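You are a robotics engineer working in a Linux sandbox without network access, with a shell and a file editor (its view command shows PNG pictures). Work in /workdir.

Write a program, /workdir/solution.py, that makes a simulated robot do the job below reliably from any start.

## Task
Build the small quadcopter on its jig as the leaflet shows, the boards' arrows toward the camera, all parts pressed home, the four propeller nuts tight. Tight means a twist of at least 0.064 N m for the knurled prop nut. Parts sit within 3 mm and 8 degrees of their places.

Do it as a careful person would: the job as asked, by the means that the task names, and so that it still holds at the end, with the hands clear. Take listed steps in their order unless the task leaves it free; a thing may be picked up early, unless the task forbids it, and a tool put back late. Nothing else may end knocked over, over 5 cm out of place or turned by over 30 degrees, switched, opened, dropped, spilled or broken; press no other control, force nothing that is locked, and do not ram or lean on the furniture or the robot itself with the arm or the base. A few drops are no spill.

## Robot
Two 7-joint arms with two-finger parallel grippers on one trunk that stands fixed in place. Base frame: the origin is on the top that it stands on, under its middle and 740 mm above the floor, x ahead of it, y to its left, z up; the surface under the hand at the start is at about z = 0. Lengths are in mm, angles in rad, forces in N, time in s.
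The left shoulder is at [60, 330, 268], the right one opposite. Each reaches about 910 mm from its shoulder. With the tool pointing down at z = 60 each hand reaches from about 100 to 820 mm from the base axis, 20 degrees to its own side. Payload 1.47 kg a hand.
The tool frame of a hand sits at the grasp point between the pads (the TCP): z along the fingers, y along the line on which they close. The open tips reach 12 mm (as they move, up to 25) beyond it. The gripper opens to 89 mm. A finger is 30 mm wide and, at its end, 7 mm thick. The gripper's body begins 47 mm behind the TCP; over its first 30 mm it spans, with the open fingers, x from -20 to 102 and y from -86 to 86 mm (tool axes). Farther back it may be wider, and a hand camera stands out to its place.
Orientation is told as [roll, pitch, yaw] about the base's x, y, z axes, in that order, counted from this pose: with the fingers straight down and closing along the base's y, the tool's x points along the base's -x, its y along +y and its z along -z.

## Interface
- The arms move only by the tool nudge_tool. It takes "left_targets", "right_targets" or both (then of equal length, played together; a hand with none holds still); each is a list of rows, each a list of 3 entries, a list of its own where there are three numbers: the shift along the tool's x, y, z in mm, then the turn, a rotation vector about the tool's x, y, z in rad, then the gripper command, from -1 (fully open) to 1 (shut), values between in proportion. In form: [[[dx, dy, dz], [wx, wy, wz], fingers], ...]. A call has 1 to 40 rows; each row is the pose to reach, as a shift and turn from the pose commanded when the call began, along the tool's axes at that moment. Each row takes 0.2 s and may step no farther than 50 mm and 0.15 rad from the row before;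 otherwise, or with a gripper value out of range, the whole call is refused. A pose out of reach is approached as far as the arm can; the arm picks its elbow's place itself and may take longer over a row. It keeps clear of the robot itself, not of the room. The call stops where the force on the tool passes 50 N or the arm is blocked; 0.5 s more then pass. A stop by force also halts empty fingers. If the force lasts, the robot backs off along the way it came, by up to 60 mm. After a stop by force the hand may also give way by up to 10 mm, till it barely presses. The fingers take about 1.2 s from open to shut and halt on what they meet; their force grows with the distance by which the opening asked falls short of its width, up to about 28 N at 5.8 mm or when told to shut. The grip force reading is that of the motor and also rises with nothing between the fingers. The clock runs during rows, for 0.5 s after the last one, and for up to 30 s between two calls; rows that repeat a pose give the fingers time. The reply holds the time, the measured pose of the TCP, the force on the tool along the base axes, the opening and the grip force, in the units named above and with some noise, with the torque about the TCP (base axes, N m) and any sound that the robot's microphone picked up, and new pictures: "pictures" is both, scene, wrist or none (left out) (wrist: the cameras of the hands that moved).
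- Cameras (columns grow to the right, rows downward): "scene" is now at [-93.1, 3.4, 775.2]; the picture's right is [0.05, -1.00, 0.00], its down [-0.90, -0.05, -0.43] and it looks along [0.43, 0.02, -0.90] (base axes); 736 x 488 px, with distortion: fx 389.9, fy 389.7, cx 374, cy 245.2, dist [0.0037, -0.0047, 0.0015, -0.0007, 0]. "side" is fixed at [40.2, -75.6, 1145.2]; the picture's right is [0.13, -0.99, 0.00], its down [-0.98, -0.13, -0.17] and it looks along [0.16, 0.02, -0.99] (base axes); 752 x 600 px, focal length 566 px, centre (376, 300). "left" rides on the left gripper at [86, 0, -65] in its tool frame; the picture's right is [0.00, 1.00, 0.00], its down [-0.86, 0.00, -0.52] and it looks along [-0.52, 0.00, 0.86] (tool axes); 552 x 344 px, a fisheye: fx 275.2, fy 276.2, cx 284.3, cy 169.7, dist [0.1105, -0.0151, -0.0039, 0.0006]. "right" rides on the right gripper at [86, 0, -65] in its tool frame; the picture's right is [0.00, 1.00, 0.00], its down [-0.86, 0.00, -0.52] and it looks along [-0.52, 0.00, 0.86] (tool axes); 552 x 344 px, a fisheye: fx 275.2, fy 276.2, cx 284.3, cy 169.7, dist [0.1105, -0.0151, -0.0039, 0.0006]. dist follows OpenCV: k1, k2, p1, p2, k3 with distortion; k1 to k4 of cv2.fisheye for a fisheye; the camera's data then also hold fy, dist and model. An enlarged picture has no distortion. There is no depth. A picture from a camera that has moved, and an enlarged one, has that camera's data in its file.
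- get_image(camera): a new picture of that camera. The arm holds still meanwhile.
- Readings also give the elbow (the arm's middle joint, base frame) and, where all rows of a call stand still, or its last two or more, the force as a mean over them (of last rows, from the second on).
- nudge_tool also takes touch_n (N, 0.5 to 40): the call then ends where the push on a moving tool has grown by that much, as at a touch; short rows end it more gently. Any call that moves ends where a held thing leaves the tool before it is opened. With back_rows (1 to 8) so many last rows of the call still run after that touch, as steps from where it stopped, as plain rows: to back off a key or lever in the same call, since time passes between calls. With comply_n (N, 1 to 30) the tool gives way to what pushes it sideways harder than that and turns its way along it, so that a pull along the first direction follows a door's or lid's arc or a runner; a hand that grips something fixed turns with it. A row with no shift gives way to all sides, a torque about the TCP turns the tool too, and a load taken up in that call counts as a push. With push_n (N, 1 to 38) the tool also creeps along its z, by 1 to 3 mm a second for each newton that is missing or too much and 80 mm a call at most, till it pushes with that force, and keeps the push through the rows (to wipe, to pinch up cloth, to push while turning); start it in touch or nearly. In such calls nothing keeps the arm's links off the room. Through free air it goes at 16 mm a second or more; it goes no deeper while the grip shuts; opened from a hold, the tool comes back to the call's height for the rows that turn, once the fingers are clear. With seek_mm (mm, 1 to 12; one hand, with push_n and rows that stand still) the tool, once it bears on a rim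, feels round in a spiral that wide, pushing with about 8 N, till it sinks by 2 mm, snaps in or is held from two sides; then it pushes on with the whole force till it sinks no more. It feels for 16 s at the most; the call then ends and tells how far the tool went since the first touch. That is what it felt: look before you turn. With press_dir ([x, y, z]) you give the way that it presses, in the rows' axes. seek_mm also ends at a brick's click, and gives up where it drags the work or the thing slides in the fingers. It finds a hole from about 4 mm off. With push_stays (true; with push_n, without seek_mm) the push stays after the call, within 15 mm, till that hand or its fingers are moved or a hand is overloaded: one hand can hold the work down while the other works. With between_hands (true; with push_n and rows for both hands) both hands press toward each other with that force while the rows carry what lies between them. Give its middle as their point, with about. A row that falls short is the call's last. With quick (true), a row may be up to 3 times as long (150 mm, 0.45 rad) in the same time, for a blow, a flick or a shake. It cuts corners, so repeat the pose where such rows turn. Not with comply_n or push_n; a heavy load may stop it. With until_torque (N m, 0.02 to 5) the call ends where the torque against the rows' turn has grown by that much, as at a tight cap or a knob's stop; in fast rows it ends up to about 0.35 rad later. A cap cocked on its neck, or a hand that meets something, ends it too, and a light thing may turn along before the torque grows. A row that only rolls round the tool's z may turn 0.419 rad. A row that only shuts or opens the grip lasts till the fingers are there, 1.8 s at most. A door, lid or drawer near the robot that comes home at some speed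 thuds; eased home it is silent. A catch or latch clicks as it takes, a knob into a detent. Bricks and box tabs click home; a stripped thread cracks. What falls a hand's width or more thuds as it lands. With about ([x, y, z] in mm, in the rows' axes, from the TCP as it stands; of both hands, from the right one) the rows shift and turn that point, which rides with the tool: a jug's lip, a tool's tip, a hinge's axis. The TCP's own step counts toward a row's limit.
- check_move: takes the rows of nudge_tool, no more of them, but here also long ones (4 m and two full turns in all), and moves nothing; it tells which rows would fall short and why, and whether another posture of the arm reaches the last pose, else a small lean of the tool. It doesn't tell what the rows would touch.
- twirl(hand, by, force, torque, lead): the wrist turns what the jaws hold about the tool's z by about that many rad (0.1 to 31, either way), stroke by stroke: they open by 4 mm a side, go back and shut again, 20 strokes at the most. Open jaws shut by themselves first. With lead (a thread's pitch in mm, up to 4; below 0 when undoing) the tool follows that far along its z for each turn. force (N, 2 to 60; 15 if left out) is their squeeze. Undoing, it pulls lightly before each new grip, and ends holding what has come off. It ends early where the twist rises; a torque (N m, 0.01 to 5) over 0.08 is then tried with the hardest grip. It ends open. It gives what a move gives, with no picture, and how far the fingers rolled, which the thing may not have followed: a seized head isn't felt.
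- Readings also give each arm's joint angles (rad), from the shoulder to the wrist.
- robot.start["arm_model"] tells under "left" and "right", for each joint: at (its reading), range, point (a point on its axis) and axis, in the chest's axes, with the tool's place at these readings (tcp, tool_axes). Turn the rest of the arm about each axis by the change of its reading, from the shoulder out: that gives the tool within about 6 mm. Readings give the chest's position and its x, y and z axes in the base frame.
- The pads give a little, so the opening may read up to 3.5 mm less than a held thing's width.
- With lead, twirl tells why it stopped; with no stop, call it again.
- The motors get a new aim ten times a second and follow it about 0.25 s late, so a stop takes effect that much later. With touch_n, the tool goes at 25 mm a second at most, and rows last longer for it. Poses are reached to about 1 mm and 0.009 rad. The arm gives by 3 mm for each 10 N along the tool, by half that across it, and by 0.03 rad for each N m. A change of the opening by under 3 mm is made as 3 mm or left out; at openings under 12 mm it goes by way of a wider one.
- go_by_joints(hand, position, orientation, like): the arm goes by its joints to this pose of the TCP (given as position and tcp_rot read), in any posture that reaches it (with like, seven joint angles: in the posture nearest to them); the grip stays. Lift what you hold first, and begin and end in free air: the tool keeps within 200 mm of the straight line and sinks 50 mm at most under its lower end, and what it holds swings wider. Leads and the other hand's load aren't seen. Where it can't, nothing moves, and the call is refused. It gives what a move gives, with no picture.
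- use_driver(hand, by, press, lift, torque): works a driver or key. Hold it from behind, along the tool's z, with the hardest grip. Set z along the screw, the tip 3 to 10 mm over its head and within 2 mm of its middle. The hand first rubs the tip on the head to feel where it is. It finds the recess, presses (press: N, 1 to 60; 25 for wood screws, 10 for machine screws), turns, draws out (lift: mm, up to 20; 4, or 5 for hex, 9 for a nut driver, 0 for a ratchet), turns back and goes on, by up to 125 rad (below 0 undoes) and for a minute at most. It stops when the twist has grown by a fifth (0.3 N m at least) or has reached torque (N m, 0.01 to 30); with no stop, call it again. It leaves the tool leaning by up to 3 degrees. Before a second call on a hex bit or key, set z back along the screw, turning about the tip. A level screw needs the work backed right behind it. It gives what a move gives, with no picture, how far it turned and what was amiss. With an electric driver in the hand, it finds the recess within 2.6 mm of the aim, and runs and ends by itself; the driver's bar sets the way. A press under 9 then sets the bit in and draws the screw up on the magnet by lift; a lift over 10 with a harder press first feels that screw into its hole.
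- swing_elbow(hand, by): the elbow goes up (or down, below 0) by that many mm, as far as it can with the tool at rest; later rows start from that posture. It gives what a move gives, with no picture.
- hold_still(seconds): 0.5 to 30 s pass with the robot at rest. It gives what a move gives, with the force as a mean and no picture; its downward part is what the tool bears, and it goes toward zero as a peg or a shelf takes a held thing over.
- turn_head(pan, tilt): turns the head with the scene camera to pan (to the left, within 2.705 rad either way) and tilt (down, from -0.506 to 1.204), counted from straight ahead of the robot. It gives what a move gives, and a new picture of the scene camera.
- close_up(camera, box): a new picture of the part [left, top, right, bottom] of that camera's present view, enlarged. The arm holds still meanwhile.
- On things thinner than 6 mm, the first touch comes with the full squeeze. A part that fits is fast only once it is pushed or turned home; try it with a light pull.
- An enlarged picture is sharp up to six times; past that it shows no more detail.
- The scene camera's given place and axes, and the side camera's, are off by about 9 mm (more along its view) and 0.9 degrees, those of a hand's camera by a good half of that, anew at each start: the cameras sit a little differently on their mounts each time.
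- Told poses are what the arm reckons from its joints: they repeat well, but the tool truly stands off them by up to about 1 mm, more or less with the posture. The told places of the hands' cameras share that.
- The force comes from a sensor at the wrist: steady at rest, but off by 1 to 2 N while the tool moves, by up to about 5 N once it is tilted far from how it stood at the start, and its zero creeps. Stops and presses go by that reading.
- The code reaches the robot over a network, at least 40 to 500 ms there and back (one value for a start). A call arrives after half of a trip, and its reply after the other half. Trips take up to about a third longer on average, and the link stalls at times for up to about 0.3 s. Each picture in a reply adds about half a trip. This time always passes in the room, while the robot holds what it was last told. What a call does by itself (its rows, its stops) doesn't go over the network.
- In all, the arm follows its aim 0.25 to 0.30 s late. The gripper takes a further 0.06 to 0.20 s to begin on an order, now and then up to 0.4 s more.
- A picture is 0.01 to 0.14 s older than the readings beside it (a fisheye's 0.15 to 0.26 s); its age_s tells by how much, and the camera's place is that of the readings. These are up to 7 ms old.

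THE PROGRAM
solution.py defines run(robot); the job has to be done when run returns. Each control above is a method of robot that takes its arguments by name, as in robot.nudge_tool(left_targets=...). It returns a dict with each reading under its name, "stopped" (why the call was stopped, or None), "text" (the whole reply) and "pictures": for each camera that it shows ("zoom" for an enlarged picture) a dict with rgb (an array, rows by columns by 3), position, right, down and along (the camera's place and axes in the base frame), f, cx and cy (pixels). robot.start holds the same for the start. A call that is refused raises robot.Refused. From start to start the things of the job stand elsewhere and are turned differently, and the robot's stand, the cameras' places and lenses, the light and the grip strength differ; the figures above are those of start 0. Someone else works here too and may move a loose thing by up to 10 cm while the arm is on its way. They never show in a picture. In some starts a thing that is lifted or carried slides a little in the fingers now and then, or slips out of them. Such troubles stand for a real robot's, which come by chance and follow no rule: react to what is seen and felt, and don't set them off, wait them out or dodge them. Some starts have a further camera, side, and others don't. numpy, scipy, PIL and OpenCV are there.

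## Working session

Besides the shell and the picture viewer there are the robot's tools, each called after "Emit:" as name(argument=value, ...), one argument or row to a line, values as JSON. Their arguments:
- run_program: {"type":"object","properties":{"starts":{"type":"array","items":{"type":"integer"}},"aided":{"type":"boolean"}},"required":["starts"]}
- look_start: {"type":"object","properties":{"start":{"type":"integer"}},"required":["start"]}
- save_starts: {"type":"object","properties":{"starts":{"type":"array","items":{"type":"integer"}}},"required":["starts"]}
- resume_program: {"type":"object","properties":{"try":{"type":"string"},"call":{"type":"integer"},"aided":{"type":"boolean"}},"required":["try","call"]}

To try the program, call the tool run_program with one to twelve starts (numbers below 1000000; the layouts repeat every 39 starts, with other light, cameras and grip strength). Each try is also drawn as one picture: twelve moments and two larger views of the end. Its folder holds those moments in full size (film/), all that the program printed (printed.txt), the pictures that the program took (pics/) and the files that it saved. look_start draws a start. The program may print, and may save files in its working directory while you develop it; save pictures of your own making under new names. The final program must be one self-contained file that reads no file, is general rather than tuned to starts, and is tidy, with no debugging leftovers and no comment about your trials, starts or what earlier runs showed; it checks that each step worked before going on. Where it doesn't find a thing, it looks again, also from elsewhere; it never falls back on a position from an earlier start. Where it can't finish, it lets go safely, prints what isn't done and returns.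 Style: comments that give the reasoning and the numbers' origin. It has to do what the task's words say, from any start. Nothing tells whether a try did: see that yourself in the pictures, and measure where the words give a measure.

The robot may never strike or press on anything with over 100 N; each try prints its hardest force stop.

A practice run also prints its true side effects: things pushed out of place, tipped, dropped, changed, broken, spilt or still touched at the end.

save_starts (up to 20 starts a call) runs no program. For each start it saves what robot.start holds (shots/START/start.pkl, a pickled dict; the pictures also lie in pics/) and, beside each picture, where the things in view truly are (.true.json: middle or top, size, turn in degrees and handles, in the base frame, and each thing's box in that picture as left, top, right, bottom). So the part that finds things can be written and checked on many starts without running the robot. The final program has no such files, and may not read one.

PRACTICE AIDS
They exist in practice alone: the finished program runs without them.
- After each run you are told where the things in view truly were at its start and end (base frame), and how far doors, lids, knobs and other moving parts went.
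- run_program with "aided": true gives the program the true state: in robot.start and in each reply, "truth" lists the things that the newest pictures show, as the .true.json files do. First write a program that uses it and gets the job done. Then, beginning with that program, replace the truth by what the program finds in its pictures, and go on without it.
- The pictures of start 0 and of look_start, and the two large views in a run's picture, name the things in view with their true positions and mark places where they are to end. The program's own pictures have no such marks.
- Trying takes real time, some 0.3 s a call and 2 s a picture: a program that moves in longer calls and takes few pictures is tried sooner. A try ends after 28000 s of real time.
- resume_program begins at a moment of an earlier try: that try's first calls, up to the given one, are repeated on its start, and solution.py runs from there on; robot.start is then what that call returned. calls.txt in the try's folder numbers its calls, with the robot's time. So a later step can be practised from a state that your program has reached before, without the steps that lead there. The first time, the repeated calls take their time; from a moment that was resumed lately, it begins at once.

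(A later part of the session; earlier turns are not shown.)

```bash
cd /workdir; cat src/50_arm.py src/55_room.py
```

```text
# ---------------------------------------------------------------------------------------------
# The arms.
# ---------------------------------------------------------------------------------------------

FULL_OPENING = 89.0
FINGER_HALF_WIDTH = 16.0
HAND_CAMERA = shift(86, 0, -65)                     # its place in the tool frame
HAND_CAMERA_AXIS = np.array([-0.517, 0.0, 0.856])


class Trouble(Exception):
    """A step did not go as planned and has to be tried anew."""


class Hopeless(Exception):
    """A step cannot be done."""


def tip_reach(opening):
    """How far the tips reach beyond the TCP; measured by touching the table."""
    return np.interp(opening, [0, 16, 28, 40, 55, 70, 89], [24.3, 25.2, 25.1, 24.2, 22.4, 18.7, 12.2])


def finger_shape(opening, closed=None):
    """The fingers with their links, and the room they pass in closing; measured in pictures."""
    closed = opening if closed is None else closed
    tip, shape = tip_reach(closed), []
    for side in (1, -1):
        for width, thickness, back, front in ((32, 7, 41, 0), (20, 13.7, 48, 10.5)):
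            inner, outer = closed / 2, opening / 2 + thickness
            shape.append(box(width, outer - inner, tip - back, tip - front, (0, side * (inner + outer) / 2)))
        shape.append(rod((0, side * (opening / 2 + 10), tip - 51), (0, side * (opening / 2 + 43), tip - 70), 14))
    return shape


@functools.lru_cache(None)
def hand_model(opening, closed):
    """The hand up to the wrist, as solids and as points."""
    fingers = finger_shape(opening, closed)
    body = [box(55, 104, -100, -47, (3.5, 0)), box(76, 104, -155, -100), box(26, 60, -121, -82, (-46, 0)),
            box(76, 34, -100, -64, (69, 0)), cylinder(96, -290, -155)]
    return fingers + body, np.vstack([cloud_of(fingers, 5), cloud_of(body, 16)])


class Kinematics:
    """The arm model that the robot tells, used to choose postures."""

    def __init__(self, model, chest):
        self.at, self.limits = np.array(model["at"]), np.array(model["range"])
        self.points = np.array(model["point"]) + chest
        self.axes = unit(np.array(model["axis"]))
        self.tool = shift(*(np.array(model["tcp"]) + chest))
        self.tool[:3, :3] = Rotation.from_matrix(np.array(model["tool_axes"]).T).as_matrix()
        self.base = self.points[0] * [1, 1, 0]

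    def forward(self, q):
        """The tool's pose, and a point on each joint's axis with that axis."""
        chain, points, axes = np.eye(4), [], []
        for point, axis, angle in zip(self.points, self.axes, q - self.at):
            points.append(chain[:3, :3] @ point + chain[:3, 3])
            axes.append(chain[:3, :3] @ axis)
            joint = turn(*(axis * angle))
            joint[:3, 3] = point - joint[:3, :3] @ point
            chain = chain @ joint
        return chain @ self.tool, np.array(points), np.array(axes)

    def _solve(self, pose, swivel):
        """Joint angles for a pose with the elbow up and the third joint at swivel, or None."""
        x, y, _ = pose[:3, 3] - 200 * pose[:3, 2] - self.base
        q = np.array([np.arctan2(y, x) * self.axes[0, 2] - swivel, 0.2, swivel, 2.1, 0, 1.0, 0])
        q[6] = as_step(inverse(self.forward(q)[0]) @ pose)[5] * np.sign(self.axes[6] @ self.tool[:3, 2])
        free = [0, 1, 3, 4, 5, 6]
        for _ in range(30):
            now, points, axes = self.forward(q)
            error = np.r_[(pose - now)[:3, 3] / 300, cv2.Rodrigues(pose[:3, :3] @ now[:3, :3].T)[0].ravel()]
            if np.abs(error).max() < 2e-3:
                q[[0, 4, 6]] = wrap(q[[0, 4, 6]])
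                return q
            slopes = np.vstack([np.cross(axes, now[:3, 3] - points).T / 300, axes.T])[:, free]
            step = slopes.T @ np.linalg.solve(slopes @ slopes.T + 1e-4 * np.eye(6), error)
            q[free] += step / max(1.0, np.abs(step).max() / 0.4)
        return None

    def posture(self, pose, reserve=1.0):
        """Joint angles for a pose, or None. With the full reserve, the arm can work round the pose.

        Near the base the elbow folds fully; swinging it aside gains some room there.
        """
        spare = reserve * np.array([0.1, 0.1, 0.1, 0.01, 0.1, 0.1, 0.2])
        for swivel in (0.0, 0.4, -0.4, 0.8, -0.8):
            q = self._solve(pose, swivel)
            if q is None or q[3] < 0.35 + 0.4 * reserve or abs(q[6]) > self.limits[6, 1] - spare[6]:
                return None
            if np.all(q > self.limits[:, 0] + spare) and np.all(q < self.limits[:, 1] - spare):
                return q
        return None


class Arm:
    """One arm with its gripper and hand camera."""

    def __init__(self, robot, side):
        self.robot, self.side = robot, side
        self.kin = Kinematics(robot.start["arm_model"][side], np.array(robot.start["chest position"]))
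        self.lens = robot.start["pictures"][side]
        self.mount = np.eye(4)              # error of the told camera, in the tool frame
        self.frame = None                   # the frame's pose as this arm measures it
        self.wood = WOOD_RATIOS
        self.allowed = {}                   # the robot's answers about poses near its body
        self.heard_snap = False
        self.note(robot.start)
        self.aim = self.pose                # the commanded pose, which rows count from
        self.opening = self.width           # the commanded opening

    def note(self, reply):
        self.reply = reply
        self.pose = shift(*reply[self.side + "_position"])
        self.pose[:3, :3] = Rotation.from_euler("xyz", reply[self.side + "_tcp_rot"]).as_matrix()
        self.pose = self.pose @ FINGERS_DOWN
        self.q = np.array(reply[self.side + "_joint angles"])
        self.width = reply[self.side + "_grip_width"]
        self.squeeze = reply[self.side + "_gripper_force"]
        self.force = np.array(reply[self.side + "_ft_force"])
        self.twist = reply[self.side + "_wrist_torque"][2]
        self.heard_snap |= "heard: snap" in reply["text"]
        return reply

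    def _rows(self, steps, opening):
        grip = float(np.clip(1 - 2 * opening / FULL_OPENING, -1, 1))
        return {self.side + "_targets": [[step[:3].tolist(), step[3:].tolist(), grip] for step in steps]}

    def _line(self, poses, pace):
        """Rows along straight lines through the poses, at most pace mm and 0.14 rad apart."""
        steps, last, back = [], self.aim, inverse(self.aim)
        for pose in poses:
            step = as_step(inverse(last) @ pose)
            count = int(max(1, np.ceil(np.linalg.norm(step[:3]) / pace), np.ceil(np.linalg.norm(step[3:]) / 0.14)))
            count = min(count, 40 // len(poses))
            steps += [as_step(back @ last @ as_pose(step * i / count)) for i in range(1, count + 1)]
            last = pose
        return self._rows(steps, self.opening)

    def can_glide(self, pose):
        return "fall short" not in self.robot.check_move(**self._line([pose], 1000))["text"]

    def is_allowed(self, pose, opening):
        """Whether the robot's own check finds any posture for the pose."""
        key = round(opening), *np.rint(pose[:3] * [20, 20, 20, 0.3]).ravel()
        if key not in self.allowed:
            text = self.robot.check_move(**self._rows([as_step(inverse(self.aim) @ pose)], opening))["text"]
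            self.allowed[key] = "no clear posture" not in text
        return self.allowed[key]

    def _arrived(self, pose):
        """Tells whether a move reached the pose, and works out what is commanded now.

        A stop leaves that on the move's line. An arm that presses stands off it, by up to 0.7 mm
        for each newton; one that is off without pressing has fallen short and stays where it is.
        """
        line, way = (pose - self.aim)[:3, 3], (self.pose - self.aim)[:3, 3]
        if self.reply["stopped"]:
            pose = self.aim @ as_pose(as_step(inverse(self.aim) @ pose) * (way @ line) / max(line @ line, 1.0))
        off = as_step(inverse(pose) @ self.pose)
        give = 0.0 if self.reply["stopped"] else np.linalg.norm(self.force)
        near = np.linalg.norm(off[:3]) < 3 + 0.8 * give and np.linalg.norm(off[3:]) < 0.03 + 0.003 * give
        self.aim = pose if near else self.pose
        return near and not self.reply["stopped"]

    def glide(self, *poses, opening=None, pace=45.0, **options):
        """Moves in straight lines. Tells whether the last pose was reached."""
        if opening is not None:
            self.opening = opening
        self.note(self.robot.nudge_tool(**self._line(poses, pace), **options))
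        return self._arrived(poses[-1])

    def set_opening(self, opening):
        self.glide(self.aim, opening=opening)
        return self.width

    def lowest(self):
        """The height of the fingers' lowest corner."""
        return carry(self.aim, hand_model(round(self.opening), round(self.opening))[1])[:, 2].min()

    def twirl(self, **options):
        """Turns what is between the fingers. Tells whether its twist ended that."""
        self.note(self.robot.twirl(hand=self.side, **options))
        self.aim, self.opening = self.pose, self.width
        return "twist" in (self.reply["stopped"] or "")

    def swing(self, pose, q):
        """Goes by the joints into posture q. Tells whether it got there.

        Where turning all joints evenly would lead the tool 200 mm off the straight line, or 50 mm
        under it, the robot takes a way of its own, blind to the room. So a wide arc is halved.
        """
        halfway = self.kin.forward((self.q + q) / 2)[0]
        if np.linalg.norm((halfway - (self.pose + pose) / 2)[:3, 3] * [1, 1, 3]) > 120:
            return self.swing(halfway, (self.q + q) / 2) and self.swing(pose, q)
        angles = Rotation.from_matrix((pose @ FINGERS_DOWN)[:3, :3]).as_euler("xyz")
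        try:
            self.note(self.robot.go_by_joints(hand=self.side, position=pose[:3, 3].tolist(),
                                              orientation=angles.tolist(), like=q.tolist()))
        except self.robot.Refused:
            return False
        return self._arrived(pose)

    def photo(self, point, radius):
        """An enlarged picture from the hand camera of what lies within radius of a point."""
        lens = self.lens
        ray = carry(inverse(self.pose @ self.mount @ HAND_CAMERA), point)
        ray = np.array([ray[1], ray @ np.cross(HAND_CAMERA_AXIS, [0, 1, 0]), ray @ HAND_CAMERA_AXIS])
        angle = np.arctan2(np.hypot(*ray[:2]), ray[2])
        bent = angle * (1 + sum(k * angle ** (2 * i + 2) for i, k in enumerate(lens["dist"])))
        middle = np.array([lens["cx"], lens["cy"]]) + lens["f"] * bent * unit(ray[:2])
        size = np.array(lens["rgb"].shape[1::-1])
        half = np.clip(lens["f"] * np.arctan(radius / np.linalg.norm(ray)), 26, size[1] / 2 - 1)
        middle = np.clip(middle, half, size - half)
        reply = self.robot.close_up(camera=self.side, box=np.r_[middle - half, middle + half].tolist())
        return reply["pictures"]["zoom"]

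    def view(self, point, radius):
        """The same as a View, with the camera's error taken out and the fingers as screens."""
        return View(self.photo(point, radius), self.pose @ self.mount @ inverse(self.pose),
                    placed(finger_shape(self.width + 3), self.pose), self.wood)


# ---------------------------------------------------------------------------------------------
# What stands where, and how near a hand would come to it.
# ---------------------------------------------------------------------------------------------

# In a close view true parts match with 0.5 to 0.9, from the head with 0.4 and more.
# Chance likenesses seldom reach 0.45.
LEAST_MERIT, FAIR_MERIT, SURE_MERIT = 0.3, 0.42, 0.55
TALLEST_LOOSE = 32          # a guard
TALLEST_NEAR = 90           # the boxes by the leaflet and the finished quadcopter

# The workplace round the jig, x toward the robot and y to its right. The table's edge lies 395 mm
# before the jig and the wall as far behind it. The neighbouring places begin 450 mm to its left
# and 570 mm to its right, and their charts, 260 mm tall, a little farther out.
WORKPLACE = np.array([[-320, -460], [390, 560]])
BOUNDS = [box(200, 4000, 0, 2000, (-480, 0)), box(500, 1000, 0, 275, (-200, -1045)),
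          box(400, 1000, 0, 275, (-300, 1085))]
# The cardboard boxes on either side of the leaflet, to within 15 mm. They look too like the table to be seen.
BOXES = [box(140, 132, 0, 80, (-296, -343)), box(120, 190, 0, 90, (-312, 410))]
# The right neighbour's tray of leads, with a row of plugs at each end.
BOXES += [box(235, 165, 0, 12, (-18, 530)), box(30, 150, 0, 50, (-120, 535)), box(30, 150, 0, 50, (85, 535))]


class Room:
    """The jig's surroundings, from the frame's pose, the head's view and the places of the arms' bases."""

    def __init__(self, frame, view, bases):
        self.frame, self.bases = frame, bases
        self.table = frame @ shift(z=-FRAME_HEIGHT) @ turn(z=np.pi * (frame[0, 0] > 0))
        leaflet = find_leaflet(view, self.table)
        self.loose = []                     # Parts on the table
        self.mounted = []                   # Parts on the frame, in the frame's own axes
        self.rack = {}                      # solids under the propellers that were seen on pegs
        self.leaflet = placed(LEAFLET, leaflet)
        # The head's post: pedestal, neck, bracket and pole. Each arm's flange, column and plugs.
        self.plinths = [cylinder(102, 0, 62), cylinder(66, 62, 94), box(194, 50, 93, 120, (-21, 0)),
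                        cylinder(72, 90, 128, (-84, 0)), rod((0, 0, 120), (-140, 0, 650), 32)]
        for x, y, _ in bases:
            self.plinths += [cylinder(128, 0, 10, (x, y)), cylinder(100, 0, 160, (x, y)), box(60, 60, 0, 55, (x - 75, y))]
        # Above the columns the shoulders swing.
        self.robot = list(self.plinths)
        for x, y, _ in bases:
            self.robot += [cylinder(130, 150, 200, (x, y)), cylinder(200, 200, 340, (x, y))]
        # The leaflet is only known from afar, so it counts as 3 mm nearer.
        self.tall = placed(LEAFLET, leaflet @ shift(3)) + self.robot + placed(BOUNDS + BOXES, self.table)
        self.footprints = self.plinths + placed(BOXES, self.table) + placed([box(200, 400, 0, 9, (-115, 0))], leaflet)
        self.fixed_cloud = cloud_of(FRAME + JIG)
        self.overviews, self.last_sight = [], None

    def add(self, part):
        self.loose.append(part)
        if part.kind in PROPELLERS and part.pose[2, 3] > PEG_HEIGHT - 3 and part.merit > 0.5:
            self.rack[tuple(np.rint(part.pose[:2, 3] / 25))] = cylinder(92, 0, 8.5, part.pose[:2, 3])

    def assembly(self):
        """The frame with what is mounted, in its own axes."""
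        return FRAME + [solid for part in self.mounted for solid in part.shape()]

    def on_table(self, points):
        """Which points lie where a part of the kit could."""
        local = carry(inverse(self.table), points)[:, :2]
        inside = np.all((local > WORKPLACE[0]) & (local < WORKPLACE[1]), axis=1)
        solids = self.footprints + placed(JIG[:1], self.frame)
        return inside & (np.min([solid.distance(points * [1, 1, 0] + [0, 0, 4]) for solid in solids], axis=0) > 5)

    def table_points(self, pitch):
        points = carry(self.table, grid_of(*(np.arange(*span, pitch) for span in WORKPLACE.T), [0]))
        return points[self.on_table(points)]

    def needed(self, kind):
        return sum(seat.kind is kind for seat in SEATS) - sum(part.kind is kind for part in self.mounted)

    def wanting(self):
        """The kinds of which fewer have been seen for sure than are still needed."""
        return [kind for kind in KINDS
                if sum(part.kind is kind and part.merit > SURE_MERIT for part in self.loose) < self.needed(kind)]

    def likely(self):
        """The loose parts, without the doubtful sightings that exceed the number still needed."""
        return [part for part in self.loose if part.merit > SURE_MERIT or self.needed(part.kind) > sum(
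            other.kind is part.kind and other.merit > part.merit for other in self.loose)]

    def cloud_near(self, point, without=()):
        """Points on all low things that a hand at this point could meet."""
        clouds = [carry(self.frame, cloud) for cloud in [self.fixed_cloud] + [p.cloud() for p in self.mounted]]
        clouds += [part.cloud() for part in self.likely() if part not in without]
        clouds += [cloud_of([solid], 5) for solid in self.rack.values()]
        points = np.vstack(clouds)
        # The hand widens upward, so tall things count from farther off.
        return points[np.hypot(*(points - point)[:, :2].T) < 70 + 2.5 * points[:, 2]]

    def masked(self, view):
        """Where a view shows the quadcopter, its jig, the leaflet or the robot."""
        return view.covered(placed(self.assembly() + JIG, self.frame) + self.leaflet + self.plinths + view.screens, 1)

    def hidden(self, points, eye, screens=()):
        """Which points something tall hides from eye."""
        return np.any([solid.hides(points, eye) for solid in [*self.tall, *screens]], axis=0)

    @staticmethod
    def bare(view):
        return cv2.morphologyEx(view.tint("wood").astype(np.uint8), cv2.MORPH_CLOSE, np.ones((5, 5))) > 0

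    def known(self, view):
        """Where a view shows bare table, the rack or a loose part that has been found."""
        solids = [solid for part in self.likely() for solid in part.shape()]
        return self.bare(view) | view.covered(solids + list(self.rack.values()), 3)

    def sight(self, view):
        """A view with the masks of where it shows nothing unknown, and where it is blocked."""
        fixed = view.covered(placed(self.assembly() + JIG, self.frame) + self.leaflet, 3)
        return view, self.known(view) | fixed, view.covered(view.screens, 2)

    def seen_free(self, points):
        """Which points a camera has looked through. For low ones the newest sight decides."""
        free = np.zeros(len(points), bool)
        for view, clear, _ in self.overviews:
            free |= view.lookup(clear, points)
        if self.last_sight:
            view, clear, hidden = self.last_sight
            free &= ~view.lookup(~hidden, points) | (points[:, 2] > TALLEST_LOOSE)
            free |= view.lookup(clear & ~hidden, points)
        return free

    def gap_to_tall(self, points):
        return min(solid.distance(points).min() for solid in self.tall)

    def clearance(self, points):
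        """How far these points of a hand and its load are from all that they could meet in passing."""
        return min(points[:, 2].min() - TALLEST_NEAR + 5, self.gap_to_tall(points))

    def risk(self, tool, opening, closed, cloud):
        """What it costs to have the hand at this pose among the points of cloud; inf: it would hit."""
        solids, points = hand_model(opening, closed)
        points, near = carry(tool, points), np.inf
        # The robot keeps its fingertips about 85 mm off the axes of the arms' bases.
        tips = carry(tool, grid_of([0], (-opening / 2 - 3, opening / 2 + 3), [tip_reach(opening)]))
        leeway = min(np.hypot(*(tips - base)[:, :2].T).min() for base in self.bases) - 83
        if leeway < 0 or points[:, 2].min() < 0:
            return np.inf
        cloud = carry(inverse(tool), cloud)
        for solid in solids:
            close = cloud[np.abs(cloud[:, 2] - solid.pose[2, 3]) < np.linalg.norm(solid.half) + 10]
            near = min(near, solid.distance(close).min(initial=np.inf))
            if near < 0.6:
                return np.inf
        far = self.gap_to_tall(points)
        if far < 2:
            return np.inf
        unseen = ~self.seen_free(points[points[:, 2] < TALLEST_NEAR])
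        return 10 * np.exp(-np.array([near / 2.5, far / 15, leeway / 8])).sum() + 0.25 * unseen.sum()
```

```bash
cd /workdir; cat src/58_moving.py src/60_seeing.py
```

```text
# ---------------------------------------------------------------------------------------------
# Getting about. One arm works at a time, while the other waits aside.
# ---------------------------------------------------------------------------------------------

ARM_CHANGE_COST = 4


class Mover:
    def __init__(self, robot):
        self.arms = [Arm(robot, "left"), Arm(robot, "right")]
        self.active = None                  # the arm that is not parked
        self.room = None                    # known after the first look round
        self.failed = []                    # (arm, tool pose) that turned out not to work

    @staticmethod
    def parking(arm):
        """A pose high up beside the robot, out of the head's sight and the other arm's way."""
        side = np.sign(arm.kin.base[1])
        return shift(*(arm.kin.base + [-34, 430 * side, 400])) @ turn(z=0.05 * side) @ FINGERS_DOWN

    def use(self, arm):
        """Makes this the working arm (or none) and parks the other."""
        if self.active not in (None, arm):
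            self.travel(self.active, self.parking(self.active))
        self.active = arm

    @staticmethod
    def hand_points(opening, load=None):
        """Points on the hand and on its load, in the tool frame."""
        points = hand_model(10 * int(opening / 10 + 1), 20)[1][::2]
        return points if load is None else np.vstack([points, load[::4]])

    def raised(self, tool, height):
        """The pose that much higher. Close by the robot's body a tilted hand backs out along its fingers."""
        if min(solid.distance(tool[None, :3, 3])[0] for solid in self.room.plinths) < 70:
            return tool @ shift(z=height / tool[2, 2])
        return shift(z=height) @ tool

    def lifted(self, arm, tool, load=None):
        """The pose above this one at which hand and load pass over all low things."""
        lowest = carry(tool, self.hand_points(arm.opening, load))[:, 2].min()
        return self.raised(tool, max(0.0, TALLEST_NEAR + 13 - lowest))

    def workable(self, arm, tool, opening):
        """Whether the arm can take this pose, with the fingers that far open, and rise from it."""
        for other, pose in self.failed:
            if (other is arm and np.linalg.norm((pose - tool)[:2, 3]) < 30
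                    and np.linalg.norm(as_step(inverse(pose) @ tool)[3:]) < 0.5):
                return False
        poses = tool, self.lifted(arm, tool)
        if any(arm.kin.posture(pose) is None for pose in poses):
            return False
        # Near its body the robot has limits of its own, so it is asked.
        if min(solid.distance(carry(tool, [[0, 0, -60]]))[0] for solid in self.room.robot) > 120:
            return True
        between = [self.raised(tool, height) for height in (15, 45) if tool[2, 3] + height < poses[1][2, 3]]
        return all(arm.is_allowed(pose, opening) for pose in [*poses, *between])

    def arm_cost(self, arm, tool):
        """Changing arms and long turns take time; the ends of the reach and the other arm cramp it.

        So does the head's pole, which the forearm passes at x = -85. An arm that has failed is liked less.
        """
        cost = 0.3 * abs(wrap(heading(tool) - heading(arm.aim))) if arm is self.active else ARM_CHANGE_COST
        forearm = np.linspace(arm.kin.base, tool[:3, 3], 12)
        cost += max(0, 190 - np.hypot(forearm[:, 0] + 85, forearm[:, 1]).min()) / 12
        cost += 2 * sum(other is arm for other, _ in self.failed)
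        for other in self.arms:
            reach = np.hypot(*(tool[:3, 3] - other.kin.base)[:2])
            cost += max(0, 250 - reach) / 20 + max(0, reach - 620) / 25 if other is arm else max(0, 260 - reach) / 14
        return cost

    @staticmethod
    def routes(arm, goal):
        """Ways to a goal as lists of poses: the direct one, then ever higher ones, also drawn in.

        A tilted hand swings out wide as the wrist turns, so it may be set upright for the way.
        """
        def drawn_in(pose):
            out = (pose[:3, 3] - arm.kin.base) * [1, 1, 0]
            return shift(*(380 * unit(out) - out)) @ pose

        yield [goal]
        for height in (190, 260, 340, 410):
            first, last = (shift(z=max(0.0, height - pose[2, 3])) @ pose for pose in (arm.aim, goal))
            if min(lean(first), lean(last)) < np.pi - 0.3:
                yield [shift(*pose[:3, 3]) @ levelled(pose) for pose in (first, last)] + [goal]
            leaving = [], [first], [first, drawn_in(first)], [drawn_in(first)]
            arriving = [], [last], [drawn_in(last), last], [drawn_in(last)]
            for out, back in sorted(itertools.product(leaving, arriving), key=lambda ways: len(ways[0] + ways[1]))[1:]:
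                yield out + back + [goal]

    def legs(self, arm, route, points, least):
        """(pose, posture) for each leg of a route, or None if it passes nearer to something than least.

        Short and upright legs go in a straight line and have no posture; the others go by the joints.
        """
        legs, here, now = [], arm.aim, arm.q
        shares = np.linspace(0.06, 0.94, 12)
        for pose in route:
            way, step = (pose - here)[:3, 3], as_step(inverse(here) @ pose)
            q = next((q for q in (arm.kin.posture(pose, reserve) for reserve in (1.0, 0.2)) if q is not None), None)
            if q is None:
                return None
            straight = np.linalg.norm(way[:2]) < 70 and np.linalg.norm(step[3:]) < 0.3 and abs(q[6] - now[6]) < 1.5
            passed = (here @ as_pose(share * step) if straight else arm.kin.forward(now + share * (q - now))[0]
                      for share in shares)
            if any(self.room.clearance(carry(tool, points)) < least for tool in passed):
                return None
            if np.abs(step).max() > 1e-3:
                legs.append((pose, None if straight else q))
            here, now = pose, q
        return legs

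    def travel(self, arm, goal, load=None):
        """Lifts the hand and brings it to a pose in free air."""
        start = self.lifted(arm, arm.aim, load)
        if start[2, 3] > arm.aim[2, 3] + 6 and not arm.glide(start, pace=30):
            raise Trouble(f"the {arm.side} hand was stopped on its way up")
        points = self.hand_points(arm.opening, load)
        # Where start or goal lie close to something, the way need not keep farther off than they do.
        least = min([8] + [self.room.clearance(carry(pose, points)) - 3 for pose in (arm.aim, goal)])
        plans = (self.legs(arm, route, points, least) for route in self.routes(arm, goal))
        for legs in itertools.islice((legs for legs in plans if legs is not None), 6):
            if all(arm.glide(pose) if q is None else arm.swing(pose, q) for pose, q in legs):
                return
            if arm.reply["stopped"]:
                break
        self.failed.append((arm, goal))
        raise Trouble(f"the {arm.side} hand did not get through")


# ---------------------------------------------------------------------------------------------
# Looking: the head's camera finds things, the hands' cameras measure them.
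# ---------------------------------------------------------------------------------------------

LOOK_HEIGHT = 135           # of the TCP for a look from above


class Lookout:
    """Keeps the Room up to date."""

    def __init__(self, robot, mover):
        self.robot, self.mover, self.room = robot, mover, None
        self.head_view = None
        self.scene_correction, self.scene_wood = np.eye(4), WOOD_RATIOS
        self.unexplored = np.zeros((0, 3))  # points of the table that no camera has made out
        self.dismissed = []                 # sightings of the head that a close look did not bear out

    # The first look round

    def scene_tiles(self, points, count):
        """count by count overlapping enlargements of where the head sees these points."""
        pixels = self.head_view.project(points)
        low, high = np.clip([pixels.min(0), pixels.max(0)], 0, self.head_view.size)
        step = (high - low) / (count + 0.25)
        corners = (low + step * index for index in itertools.product(range(count), repeat=2))
        boxes = (np.r_[corner, np.minimum(corner + 1.25 * step, high)] for corner in corners)
        return [self.robot.close_up(camera="scene", box=box.tolist())["pictures"]["zoom"] for box in boxes]

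    def spot_frame(self):
        """Finds the frame with the head's camera, turning the head if need be.

        Gives its pose, the whole picture and an enlarged one of the frame.
        """
        pan, tilt = self.robot.start["head pan, tilt"]
        for more_pan, more_tilt in ((0, 0), (0, -0.25), (0.6, -0.1), (-0.6, -0.1)):
            picture = self.robot.turn_head(pan=pan + more_pan, tilt=tilt + more_tilt)["pictures"]["scene"]
            self.scene_wood = wood_colour(picture["rgb"])[2]
            self.head_view = View(picture, wood=self.scene_wood)
            doubled = dict(picture, rgb=cv2.resize(picture["rgb"], None, fx=2, fy=2, interpolation=cv2.INTER_CUBIC),
                           **{key: 2 * picture[key] for key in ("f", "cx", "cy")})
            rough = find_frame(View(doubled, wood=self.scene_wood))[1]
            if rough is not None:
                enlarged, = self.scene_tiles(carry(rough, ring_of(140, 0)), 1)
                merit, frame = find_frame(View(enlarged, wood=self.scene_wood))
                if merit > LEAST_MERIT:
                    return frame, picture, enlarged
        raise Trouble("the frame is not to be seen")

    def survey(self):
        """Finds the frame, the leaflet and the parts."""
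        mover = self.mover
        for arm in mover.arms:
            # The hands start high up, so they can swing aside at once.
            arm.swing(mover.parking(arm), arm.kin.posture(mover.parking(arm)))
        rough, picture, enlarged = self.spot_frame()
        bases = [arm.kin.base for arm in mover.arms]
        self.room = mover.room = Room(rough, self.head_view, bases)
        for arm in mover.arms:
            mover.travel(arm, mover.parking(arm))
        tiles = self.scene_tiles(self.room.table_points(40), 3)
        self.take_up(min(mover.arms, key=lambda arm: mover.arm_cost(arm, rough)))
        # The frame as the hand measured it tells how the head's camera is off.
        view, frame = View(enlarged), self.room.frame
        start = rough @ turn(z=np.pi * (frame[:3, 0] @ rough[:3, 0] < 0))
        seen = refine([view], FRAME, frame, (6, 6, 9, 0.012, 0.012, 0.012), view.pose, start, (3, 2, 1.5, 1, 1, 0.7))
        self.scene_correction = frame @ inverse(seen.pose)
        self.head_view = View(picture, self.scene_correction)
        self.room = mover.room = Room(frame, self.head_view, bases)
        self.take_in_scene(tiles)

    def frame_shots(self, arm, height, angles):
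        """(tool pose, picture) of the frame with the hand turned by each of these angles."""
        place, shots = self.room.frame[:3, 3], []
        above = shift(*place[:2], height) @ turn(z=np.arctan2(*(place - arm.kin.base)[1::-1]))
        for angle, aside in zip(angles, (35, -35, 35, -35)):
            tools = (above @ shift(-nearer, aside) @ turn(z=angle + np.pi) @ FINGERS_DOWN for nearer in (0, 50, 100))
            for tool in (tool for tool in tools if self.mover.workable(arm, tool, arm.opening)):
                with contextlib.suppress(Trouble):
                    self.mover.travel(arm, tool)
                    shots.append((arm.pose, arm.photo(place, 120)))
                    break
        return shots

    def take_up(self, arm):
        """Makes this the working arm. The first time, finds how its camera sits, and the frame.

        Four pictures with the hand turned tell the two apart; where they fail, four more are taken.
        """
        room = self.room
        self.mover.use(arm)
        if arm.frame is not None:
            return
        shots = self.frame_shots(arm, 160, (-2.3, -0.8, 0.8, 2.3))
        found = (hand_eye(shots, room.assembly(), room.frame)
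                 or hand_eye(shots + self.frame_shots(arm, 210, (1.8, 0.4, -0.4, -1.8)), room.assembly(), room.frame))
        if found is None:
            raise Trouble(f"the {arm.side} hand's camera cannot make out the frame")
        arm.mount, arm.frame = found
        arm.wood = np.median([wood_colour(picture["rgb"])[2] for _, picture in shots], axis=0)
        room.frame = arm.frame

    # Keeping track of the loose parts

    def take_in(self, views, kinds, barred=()):
        """Looks for these kinds in the views, and forgets parts that are not where they were."""
        room, found, shown = self.room, [], []
        masks = [room.masked(view) for view in views]
        for (view, masked), part in itertools.product(zip(views, masks), room.loose):
            if view.lookup(~masked, part.cloud()[::10]).mean() > 0.8:
                merit, pose = locate(view, part.kind, swivelled(part.kind, part.pose, (-0.1, 0, 0.1)), 12)
                found.append(Part(part.kind, pose, merit))
                shown.append(part)
        room.loose = [part for part in room.loose if part not in shown]
        for kind in [kind for kind in KINDS if kind in kinds or any(p.kind is kind and p.merit < 0.5 for p in found)]:
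            for view, masked in zip(views, masks):
                found += sightings(view, kind, lambda points: room.on_table(points) & ~view.lookup(masked, points))
        # A large part that convinces goes first, since a patch on it may look like a small one.
        for part in sorted(found, key=lambda part: -part.merit - (part.merit > FAIR_MERIT and part.kind.radius > 25)):
            rivals = room.loose + [other for other in barred if other.kind is part.kind]
            if (part.merit > LEAST_MERIT and room.on_table(part.centre()[None])[0]
                    and not any(overlap(part, other) for other in rivals)):
                room.add(part)

    def take_in_scene(self, tiles):
        room = self.room
        views = [View(picture, self.scene_correction, wood=self.scene_wood) for picture in tiles]
        self.take_in(views, KINDS, self.dismissed)
        room.overviews, room.last_sight = [room.sight(view) for view in views], None
        points = room.table_points(12)
        self.unexplored = points[~np.any([view.lookup(room.known(view), points) for view in views], axis=0)]

    def look_down_on(self, point, dislike, height=LOOK_HEIGHT):
        """Brings a hand camera over a point and gives its arm. dislike rates a place of the camera."""
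        mover, options = self.mover, []
        for arm, yaw, back in itertools.product(mover.arms, np.arange(16) * np.pi / 8, (0, 60, -50, 125)):
            tool = shift(point[0], point[1], height) @ turn(z=yaw) @ FINGERS_DOWN @ shift(back)
            eye = (tool @ HAND_CAMERA)[:3, 3]
            # A camera that stands back looks between the fingers.
            opening = max(arm.opening, 50) if back > 0 else arm.opening
            if not self.room.hidden(np.array([point]), eye)[0]:
                options.append((mover.arm_cost(arm, tool) + abs(back) / 40 + dislike(eye), arm, tool, opening))
        possible = ((arm, tool, opening) for _, arm, tool, opening in sorted(options, key=lambda option: option[0])
                    if self.room.clearance(carry(tool, mover.hand_points(opening))) > 15
                    and mover.workable(arm, tool, opening))
        for arm, tool, opening in itertools.islice(possible, 4):
            try:
                self.take_up(arm)
                mover.travel(arm, tool)
                if opening > arm.opening:
                    arm.set_opening(opening)
                return arm
            except Trouble as trouble:
                print(f"Trying another view: {trouble}.")
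        raise Trouble("no hand camera gets there")

    def look_round(self, arm, point, radius, kind):
        view = arm.view(point, radius)
        self.take_in([view], [kind] + self.room.wanting())
        self.room.last_sight = self.room.sight(view)
        return view

    def explore(self, kind):
        """Looks with a hand at a patch of table that has not been made out; large and near ones first."""
        room, points = self.room, self.unexplored
        sizes = spatial.KDTree(points).query_ball_point(points, 40, return_length=True)
        aim = points[np.argmax(sizes - np.linalg.norm(points - room.frame[:3, 3], axis=1) / 8)]
        apart = np.linalg.norm(points - aim, axis=1)
        done = apart < 110
        try:
            arm = self.look_down_on(aim, lambda eye: 30 * room.hidden(points[done], eye).mean(), height=220)
            view = self.look_round(arm, aim, 160, kind)
            # A part at the edge of what is hidden may show too little of itself.
            blocked = ~view.shows(view.project(points)) | room.hidden(points, view.eye, view.screens)
            done &= (apart < 25) | (spatial.KDTree(points[blocked]).query(points)[0] > 20)
        except Trouble as trouble:
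            print(f"A patch of the table stays unseen: {trouble}.")
        self.unexplored = points[~done]

    def find(self, kind):
        """A loose part of this kind, measured.

        If none is known, the head looks again. Then come the doubtful sightings, and the patches
        of the table that the head cannot make out; and all that once more.
        """
        mover, scans = self.mover, 0
        for _ in range(80):
            known = [part for part in self.room.loose if part.kind is kind and (scans or part.merit > FAIR_MERIT)]
            if known:
                try:
                    return self.examine(min(known, key=lambda part: mover.arm_cost(mover.active or mover.arms[0], part.pose)
                                            - 100 * min(part.merit, 0.7)))
                except Trouble as trouble:
                    print(f"Looking on: {trouble}.")
            elif scans and len(self.unexplored):
                self.explore(kind)
            elif scans < 2:
                self.dismissed = [] if scans else self.dismissed
                mover.use(None)
                self.take_in_scene(self.scene_tiles(self.room.table_points(40), 3))
                scans += 1
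            else:
                break
        raise Hopeless(f"no {kind.name} is to be seen")

    def examine(self, part):
        """Measures a loose part and its surroundings from close by; gives it as it is now."""
        if part.measured:
            return part
        kind, place = part.kind, part.centre()
        try:
            arm = self.look_down_on(place, self.dislike_for(part, []))
            self.look_round(arm, place, 110, kind)
            found = [other for other in self.room.loose
                     if other.kind is kind and (other.merit > FAIR_MERIT or kind is ANTENNA)
                     and np.linalg.norm(other.centre() - place) < 25]
            if not found:
                raise Trouble(f"the {kind.name} is not where it was seen")
            part, views = found[0], []
            for _ in range(4):
                if views:
                    arm = self.look_down_on(part.centre(), self.dislike_for(part, views))
                views.append(arm.view(part.centre(), kind.radius + 10))
                if measure(part, views):
                    part.measured = True
                    return part
            raise Trouble(f"the {kind.name} cannot be made out")
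        except Trouble:
            self.dismissed.append(part)
            self.room.loose = [other for other in self.room.loose
                               if other.kind is not kind or np.linalg.norm(other.centre() - part.centre()) > 25]
            raise

    def dislike_for(self, part, views):
        """A look should show the whole part, and another one another side.

        The LED of a lying receiver may be on any of its four narrow faces, which show on a slant.
        """
        centre, cloud = part.centre(), part.cloud()[::20]
        faces = np.vstack([part.pose[:3, 1:3].T, -part.pose[:3, 1:3].T])

        def dislike(eye):
            sights = unit(np.array([eye] + [view.eye for view in views]) - centre)
            cost = 40 * self.room.hidden(cloud, eye).mean() + 4 * np.sum(unit(sights[1:, :2]) @ unit(sights[0, :2]))
            if part.kind is RECEIVER and part.is_lying():
                cost += 10 * np.clip((0.4 - (sights @ faces.T).max(0)) / 0.2, 0, 1).sum()
            return cost
        return dislike
```

```bash
cd /workdir; cat src/70_planning.py
```

```text
# ---------------------------------------------------------------------------------------------
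# Choosing how to take a part and where to set it.
# ---------------------------------------------------------------------------------------------

MARGINS = (5.0, 0.0), (2.5, 3.0)    # room for each finger beside the part, and what it costs
RELEASE_MARGIN = 2.5
TIPPED = np.radians(12)             # a part stood up is let go this far from upright; it rights itself
EASY_COST = 14                      # beyond it, a way round by a free spot of the table is weighed too
SKEW_COST = 8
FINISHED_RADIUS = 135               # of the quadcopter with its guards
ANTENNA_HEAD = 58.2                 # from the antenna's foot to the middle of its head, where it is taken

# pose: the tool's, in the part's axes. width: the part's, between the pads.
Grip = collections.namedtuple("Grip", "cost pose width")


def finger_pose(width, x, z, tilt):
    """The tool's pose with the +x corner of its tips at (x, 0, z), tilted about y."""
    return shift(x, 0, z) @ turn(y=tilt) @ FINGERS_DOWN @ shift(FINGER_HALF_WIDTH, 0, -tip_reach(width))


def sides_as_it_lies(part):
    """The level pose on the table under where the part is taken, and its sides (see Kind) about that."""
    kind = part.kind
    if not part.is_lying():
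        return np.eye(4), kind.sides
    foot = shift(kind.cloud[:, 0].max(), 0, ANTENNA_HEAD if kind is ANTENNA else kind.middle[2]) @ turn(y=-np.pi / 2)
    return foot, all_round(2 if kind is ANTENNA else 4, kind.sides[0][1], 0.9)


def upright_grips(part):
    """The grips from straight above. The receiver sits so near a standoff that some take it off centre."""
    foot, sides = sides_as_it_lies(part)
    return [Grip(0.2 * abs(aside) + (width - sides[0][1]) / 15,
                 foot @ turn(z=angle) @ finger_pose(width, FINGER_HALF_WIDTH + aside, tips, 0), width)
            for angle, width, tips in sides for aside in ((0, -2.5, 2.5) if part.kind is RECEIVER else (0,))]


def fetching_grips(part):
    """All grips that serve to fetch a part from an awkward place, as by an arm's base or the head's post.

    They may be tilted, off centre, or askew, so that the part turns as the pads close on it.
    """
    foot, sides = sides_as_it_lies(part)
    ways = [((width - sides[0][1]) / 15, foot @ turn(z=angle), width, tips) for angle, width, tips in sides]
    for angle in np.arange(24) * np.pi / 12:
        x, y, _ = carry(inverse(foot @ turn(z=angle)), part.kind.cloud).T
        y = y[np.abs(x) < FINGER_HALF_WIDTH + 2]
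        if np.ptp(y) < 1.5 * sides[0][1] and all(abs(wrap(angle - side[0])) > 0.1 for side in sides):
            ways.append((SKEW_COST, foot @ turn(z=angle) @ shift(y=(y.min() + y.max()) / 2), np.ceil(np.ptp(y)), 1.2))
    # A tilted finger is centred on the part 5 mm above its low corner.
    return upright_grips(part) + [
        Grip(cost + 12 * tilt + 12 * aside / sides[0][1],
             middle @ finger_pose(width, 5 / np.tan(2 * tilt) + aside, tips, tilt) @ turn(z=flip), width)
        for (cost, middle, width, tips), tilt, aside, flip
        in itertools.product(ways, (0.2, 0.35, 0.5, 0.65, 0.85), (0, 6, 11, 15), (0, np.pi))
        if aside < (sides[0][1] / 2 - 2 if cost < SKEW_COST else 7)]


def raising_grips(kind, slants):
    """The grips that stand up a part lying on its +x side; slant is the tool's angle from the part's z."""
    grips, width = [], kind.sides[0][1]
    for slant, flip in itertools.product(slants, (0, np.pi)):
        depth = kind.cloud[:, 0].max() - 0.8
        if kind is ANTENNA:
            along = ANTENNA_HEAD - depth / np.tan(2 * slant)
        else:
            # The tips' other corner has to clear the table when the part stands.
            along = (2 * FINGER_HALF_WIDTH * np.sin(slant - TIPPED) + 0.7) / np.cos(TIPPED)
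        grips.append(Grip(5 * abs(slant - slants[0]), finger_pose(width, depth, along, -slant) @ turn(z=flip), width))
    return grips


class Move:
    """An arm takes a part with a grip, opened by margin a side, and sets it at goal."""

    def __init__(self, cost, arm, part, grip, margin, goal):
        self.cost, self.arm, self.part, self.margin, self.goal = cost, arm, part, margin, goal
        self.kind, self.grip, self.width = part.kind, grip.pose, grip.width
        self.taken = grip.pose              # the grip before the part could slide in the fingers
        self.after = goal                   # how a part that is set on the table comes to rest
        self.seat = self.on_frame = None    # for a move onto the frame: the goal in the frame's axes


class Planner:
    def __init__(self, mover):
        self.mover, self.room = mover, mover.room

    def picks(self, part, grips):
        """(cost, arm, grip, margin) for each way to take a part, the cheapest first.

        Weighing the risk takes time, so it waits till a way comes up. The result can be copied.
        """
        mover, room, pose = self.mover, self.room, part.pose
        cloud = room.cloud_near(part.centre(), [part])
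        ways = list(itertools.product(grips, MARGINS, mover.arms))
        queue = sorted((grip.cost + dearer + mover.arm_cost(arm, pose @ grip.pose), False, i)
                       for i, (grip, (_, dearer), arm) in enumerate(ways))

        def in_order():
            while queue and queue[0][0] < np.inf:
                cost, weighed, i = heapq.heappop(queue)
                grip, (margin, _), arm = ways[i]
                tool, opening = pose @ grip.pose, grip.width + 2 * margin
                if not weighed:
                    heapq.heappush(queue, (cost + room.risk(tool, opening, grip.width, cloud), True, i))
                elif mover.workable(arm, tool, opening):
                    yield cost, arm, grip, margin
        return itertools.tee(in_order(), 1)[0]

    def best_move(self, part, picks, goals):
        """The cheapest move of a part to one of these poses, which lie at one place; or None."""
        mover, room, known, best, rivals = self.mover, self.room, {}, None, 0
        cloud = room.cloud_near(carry(goals[0], part.kind.middle), [part])

        def setting_cost(arm, grip, goal):
            tool = goal @ grip.pose
            key = grip.width, *np.rint(tool[:3] * [20, 20, 20, 1]).ravel()
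            if key not in known:
                known[key] = room.risk(tool, grip.width + 2 * RELEASE_MARGIN, grip.width, cloud)
            return known[key] + mover.arm_cost(arm, tool) - ARM_CHANGE_COST * (arm is not mover.active)

        for cost, arm, grip, margin in itertools.islice(copy.copy(picks), 60):
            if best and (cost > best.cost or rivals > 5):
                break
            rivals += best is not None
            for more, goal in sorted(((setting_cost(arm, grip, goal), goal) for goal in goals), key=lambda e: e[0]):
                if cost + more >= (best.cost if best else np.inf):
                    break
                if mover.workable(arm, goal @ grip.pose, grip.width + 2 * RELEASE_MARGIN):
                    best = Move(cost + more, arm, part, grip, margin, goal)
        return best

    def to_seat(self, part, seat):
        """The move onto a seat. The antenna is taken on a slant, so that the hand can raise it."""
        grips = raising_grips(part.kind, (0.55, 0.68)) if part.is_lying() else upright_grips(part)
        if part.kind is DECK:
            # Only fingers that close across it fit into its pocket afterwards.
            grips = [grip for grip in grips if grip.width == DECK.sides[0][1]]
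        move = self.best_move(part, self.picks(part, grips), [self.room.frame @ pose for pose in seat.poses])
        if move:
            move.seat, move.on_frame = seat, inverse(self.room.frame) @ move.goal
        return move

    def free_spots(self, part):
        """The table's roomiest spots in easy reach, apart from one another."""
        mover, room = self.mover, self.room
        points = room.table_points(12)
        taken = np.vstack([points[~room.seen_free(points)]] + [other.cloud()[::10] for other in room.likely()])
        from_frame = np.linalg.norm(points - room.frame[:3, 3], axis=1)
        roominess = np.min([spatial.KDTree(taken[:, :2]).query(points[:, :2])[0], from_frame - FINISHED_RADIUS]
                           + [solid.distance(points) for solid in room.rack.values()]
                           + [solid.distance(points) - 60 for solid in room.tall], axis=0)
        costs = from_frame / 100 - np.minimum(roominess, part.kind.radius + 45) / 8
        # Beside and behind the head's post the arms hardly get through.
        costs[(roominess < part.kind.radius + 12) | (points[:, 0] < 140)] = np.inf
        for i in np.flatnonzero(costs < np.inf):
            costs[i] += min(mover.arm_cost(arm, shift(*points[i])) for arm in mover.arms)
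        for _ in range(5):
            spot = points[costs.argmin()]
            if costs.min() < np.inf:
                yield spot * [1, 1, 0]
            costs[np.linalg.norm(points - spot, axis=1) < 90] = np.inf

    def to_table(self, part, seat=None, stand_up=False):
        """A move to a free spot. With a seat, the part can go on from there, which counts in the cost."""
        kind = part.kind
        if stand_up:
            edge = shift(kind.cloud[:, 0].max())
            grips, let_go, rest = raising_grips(kind, (0.7, 0.83)), edge @ turn(y=TIPPED) @ inverse(edge), np.eye(4)
        else:
            grips, let_go = fetching_grips(part), kind.rests[0] if part.is_lying() else np.eye(4)
            rest = let_go
        picks, origin, best = self.picks(part, grips), shift(*-carry(rest, kind.middle)[:2]), None
        if next(copy.copy(picks), None) is None:
            return None
        spots = [[shift(*spot) @ turn(z=angle) @ origin @ let_go for angle in np.arange(12) * np.pi / 6]
                 for spot in self.free_spots(part)]
        # The spots take turns, each time with the part turned another way.
        for count, goals in enumerate(spots * 12):
            move = self.best_move(part, picks, goals) if goals else None
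            goals[:] = [goal for goal in goals if move and goal is not move.goal]
            if move:
                move.after = move.goal @ inverse(let_go) @ rest
                onward = self.cost_from(part, move.after, seat) if seat else 0
                move.cost += onward
                if move.cost < (best.cost if best else np.inf):
                    best = move
                if onward < EASY_COST or (best and count > 8):
                    break
        return best

    def direct_move(self, part, seat):
        """The move to the seat, or the one that stands the part up if it has to stand first."""
        if part.is_lying() and part.kind is not ANTENNA:
            return self.to_table(part, seat, stand_up=True)
        return self.to_seat(part, seat)

    def cost_from(self, part, pose, seat):
        """What the way to its seat would cost if the part lay at this pose."""
        now, part.pose = part.pose, pose
        move = self.direct_move(part, seat)
        part.pose = now
        return move.cost if move else np.inf

    def next_move(self, part, seat, attempt):
        """The move that brings a part to its seat, or nearer to that; or None.

        A detour has to gain more with each attempt, lest the part wander from spot to spot.
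        """
        move = self.direct_move(part, seat)
        if move is None or move.cost > EASY_COST:
            detour = self.to_table(part, seat)
            if detour and (move is None or detour.cost < move.cost - 6 - 4 * attempt):
                move = detour
        return move

    def neighbours(self, part, within):
        """The loose parts that lie within that many mm of this one, seen from above; the nearest first."""
        tree = spatial.KDTree(part.cloud()[:, :2])
        gaps = [(tree.query(other.cloud()[:, :2], distance_upper_bound=within)[0].min(), other)
                for other in self.room.likely() if other is not part and self.room.needed(other.kind)]
        return [other for gap, other in sorted(gaps, key=lambda entry: entry[0]) if gap < within]

    def crowding(self, seat):
        """The loose parts that a part on this seat would touch or shut in."""
        future = Part(seat.kind, self.room.frame @ seat.poses[0])
        touched, near = self.neighbours(future, 4), self.neighbours(future, 25)
        self.room.mounted.append(Part(seat.kind, seat.poses[0]))
        crowded = [other for other in near
                   if other in touched or not any(self.picks(other, upright_grips(other)))]
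        self.room.mounted.pop()
        return crowded
```

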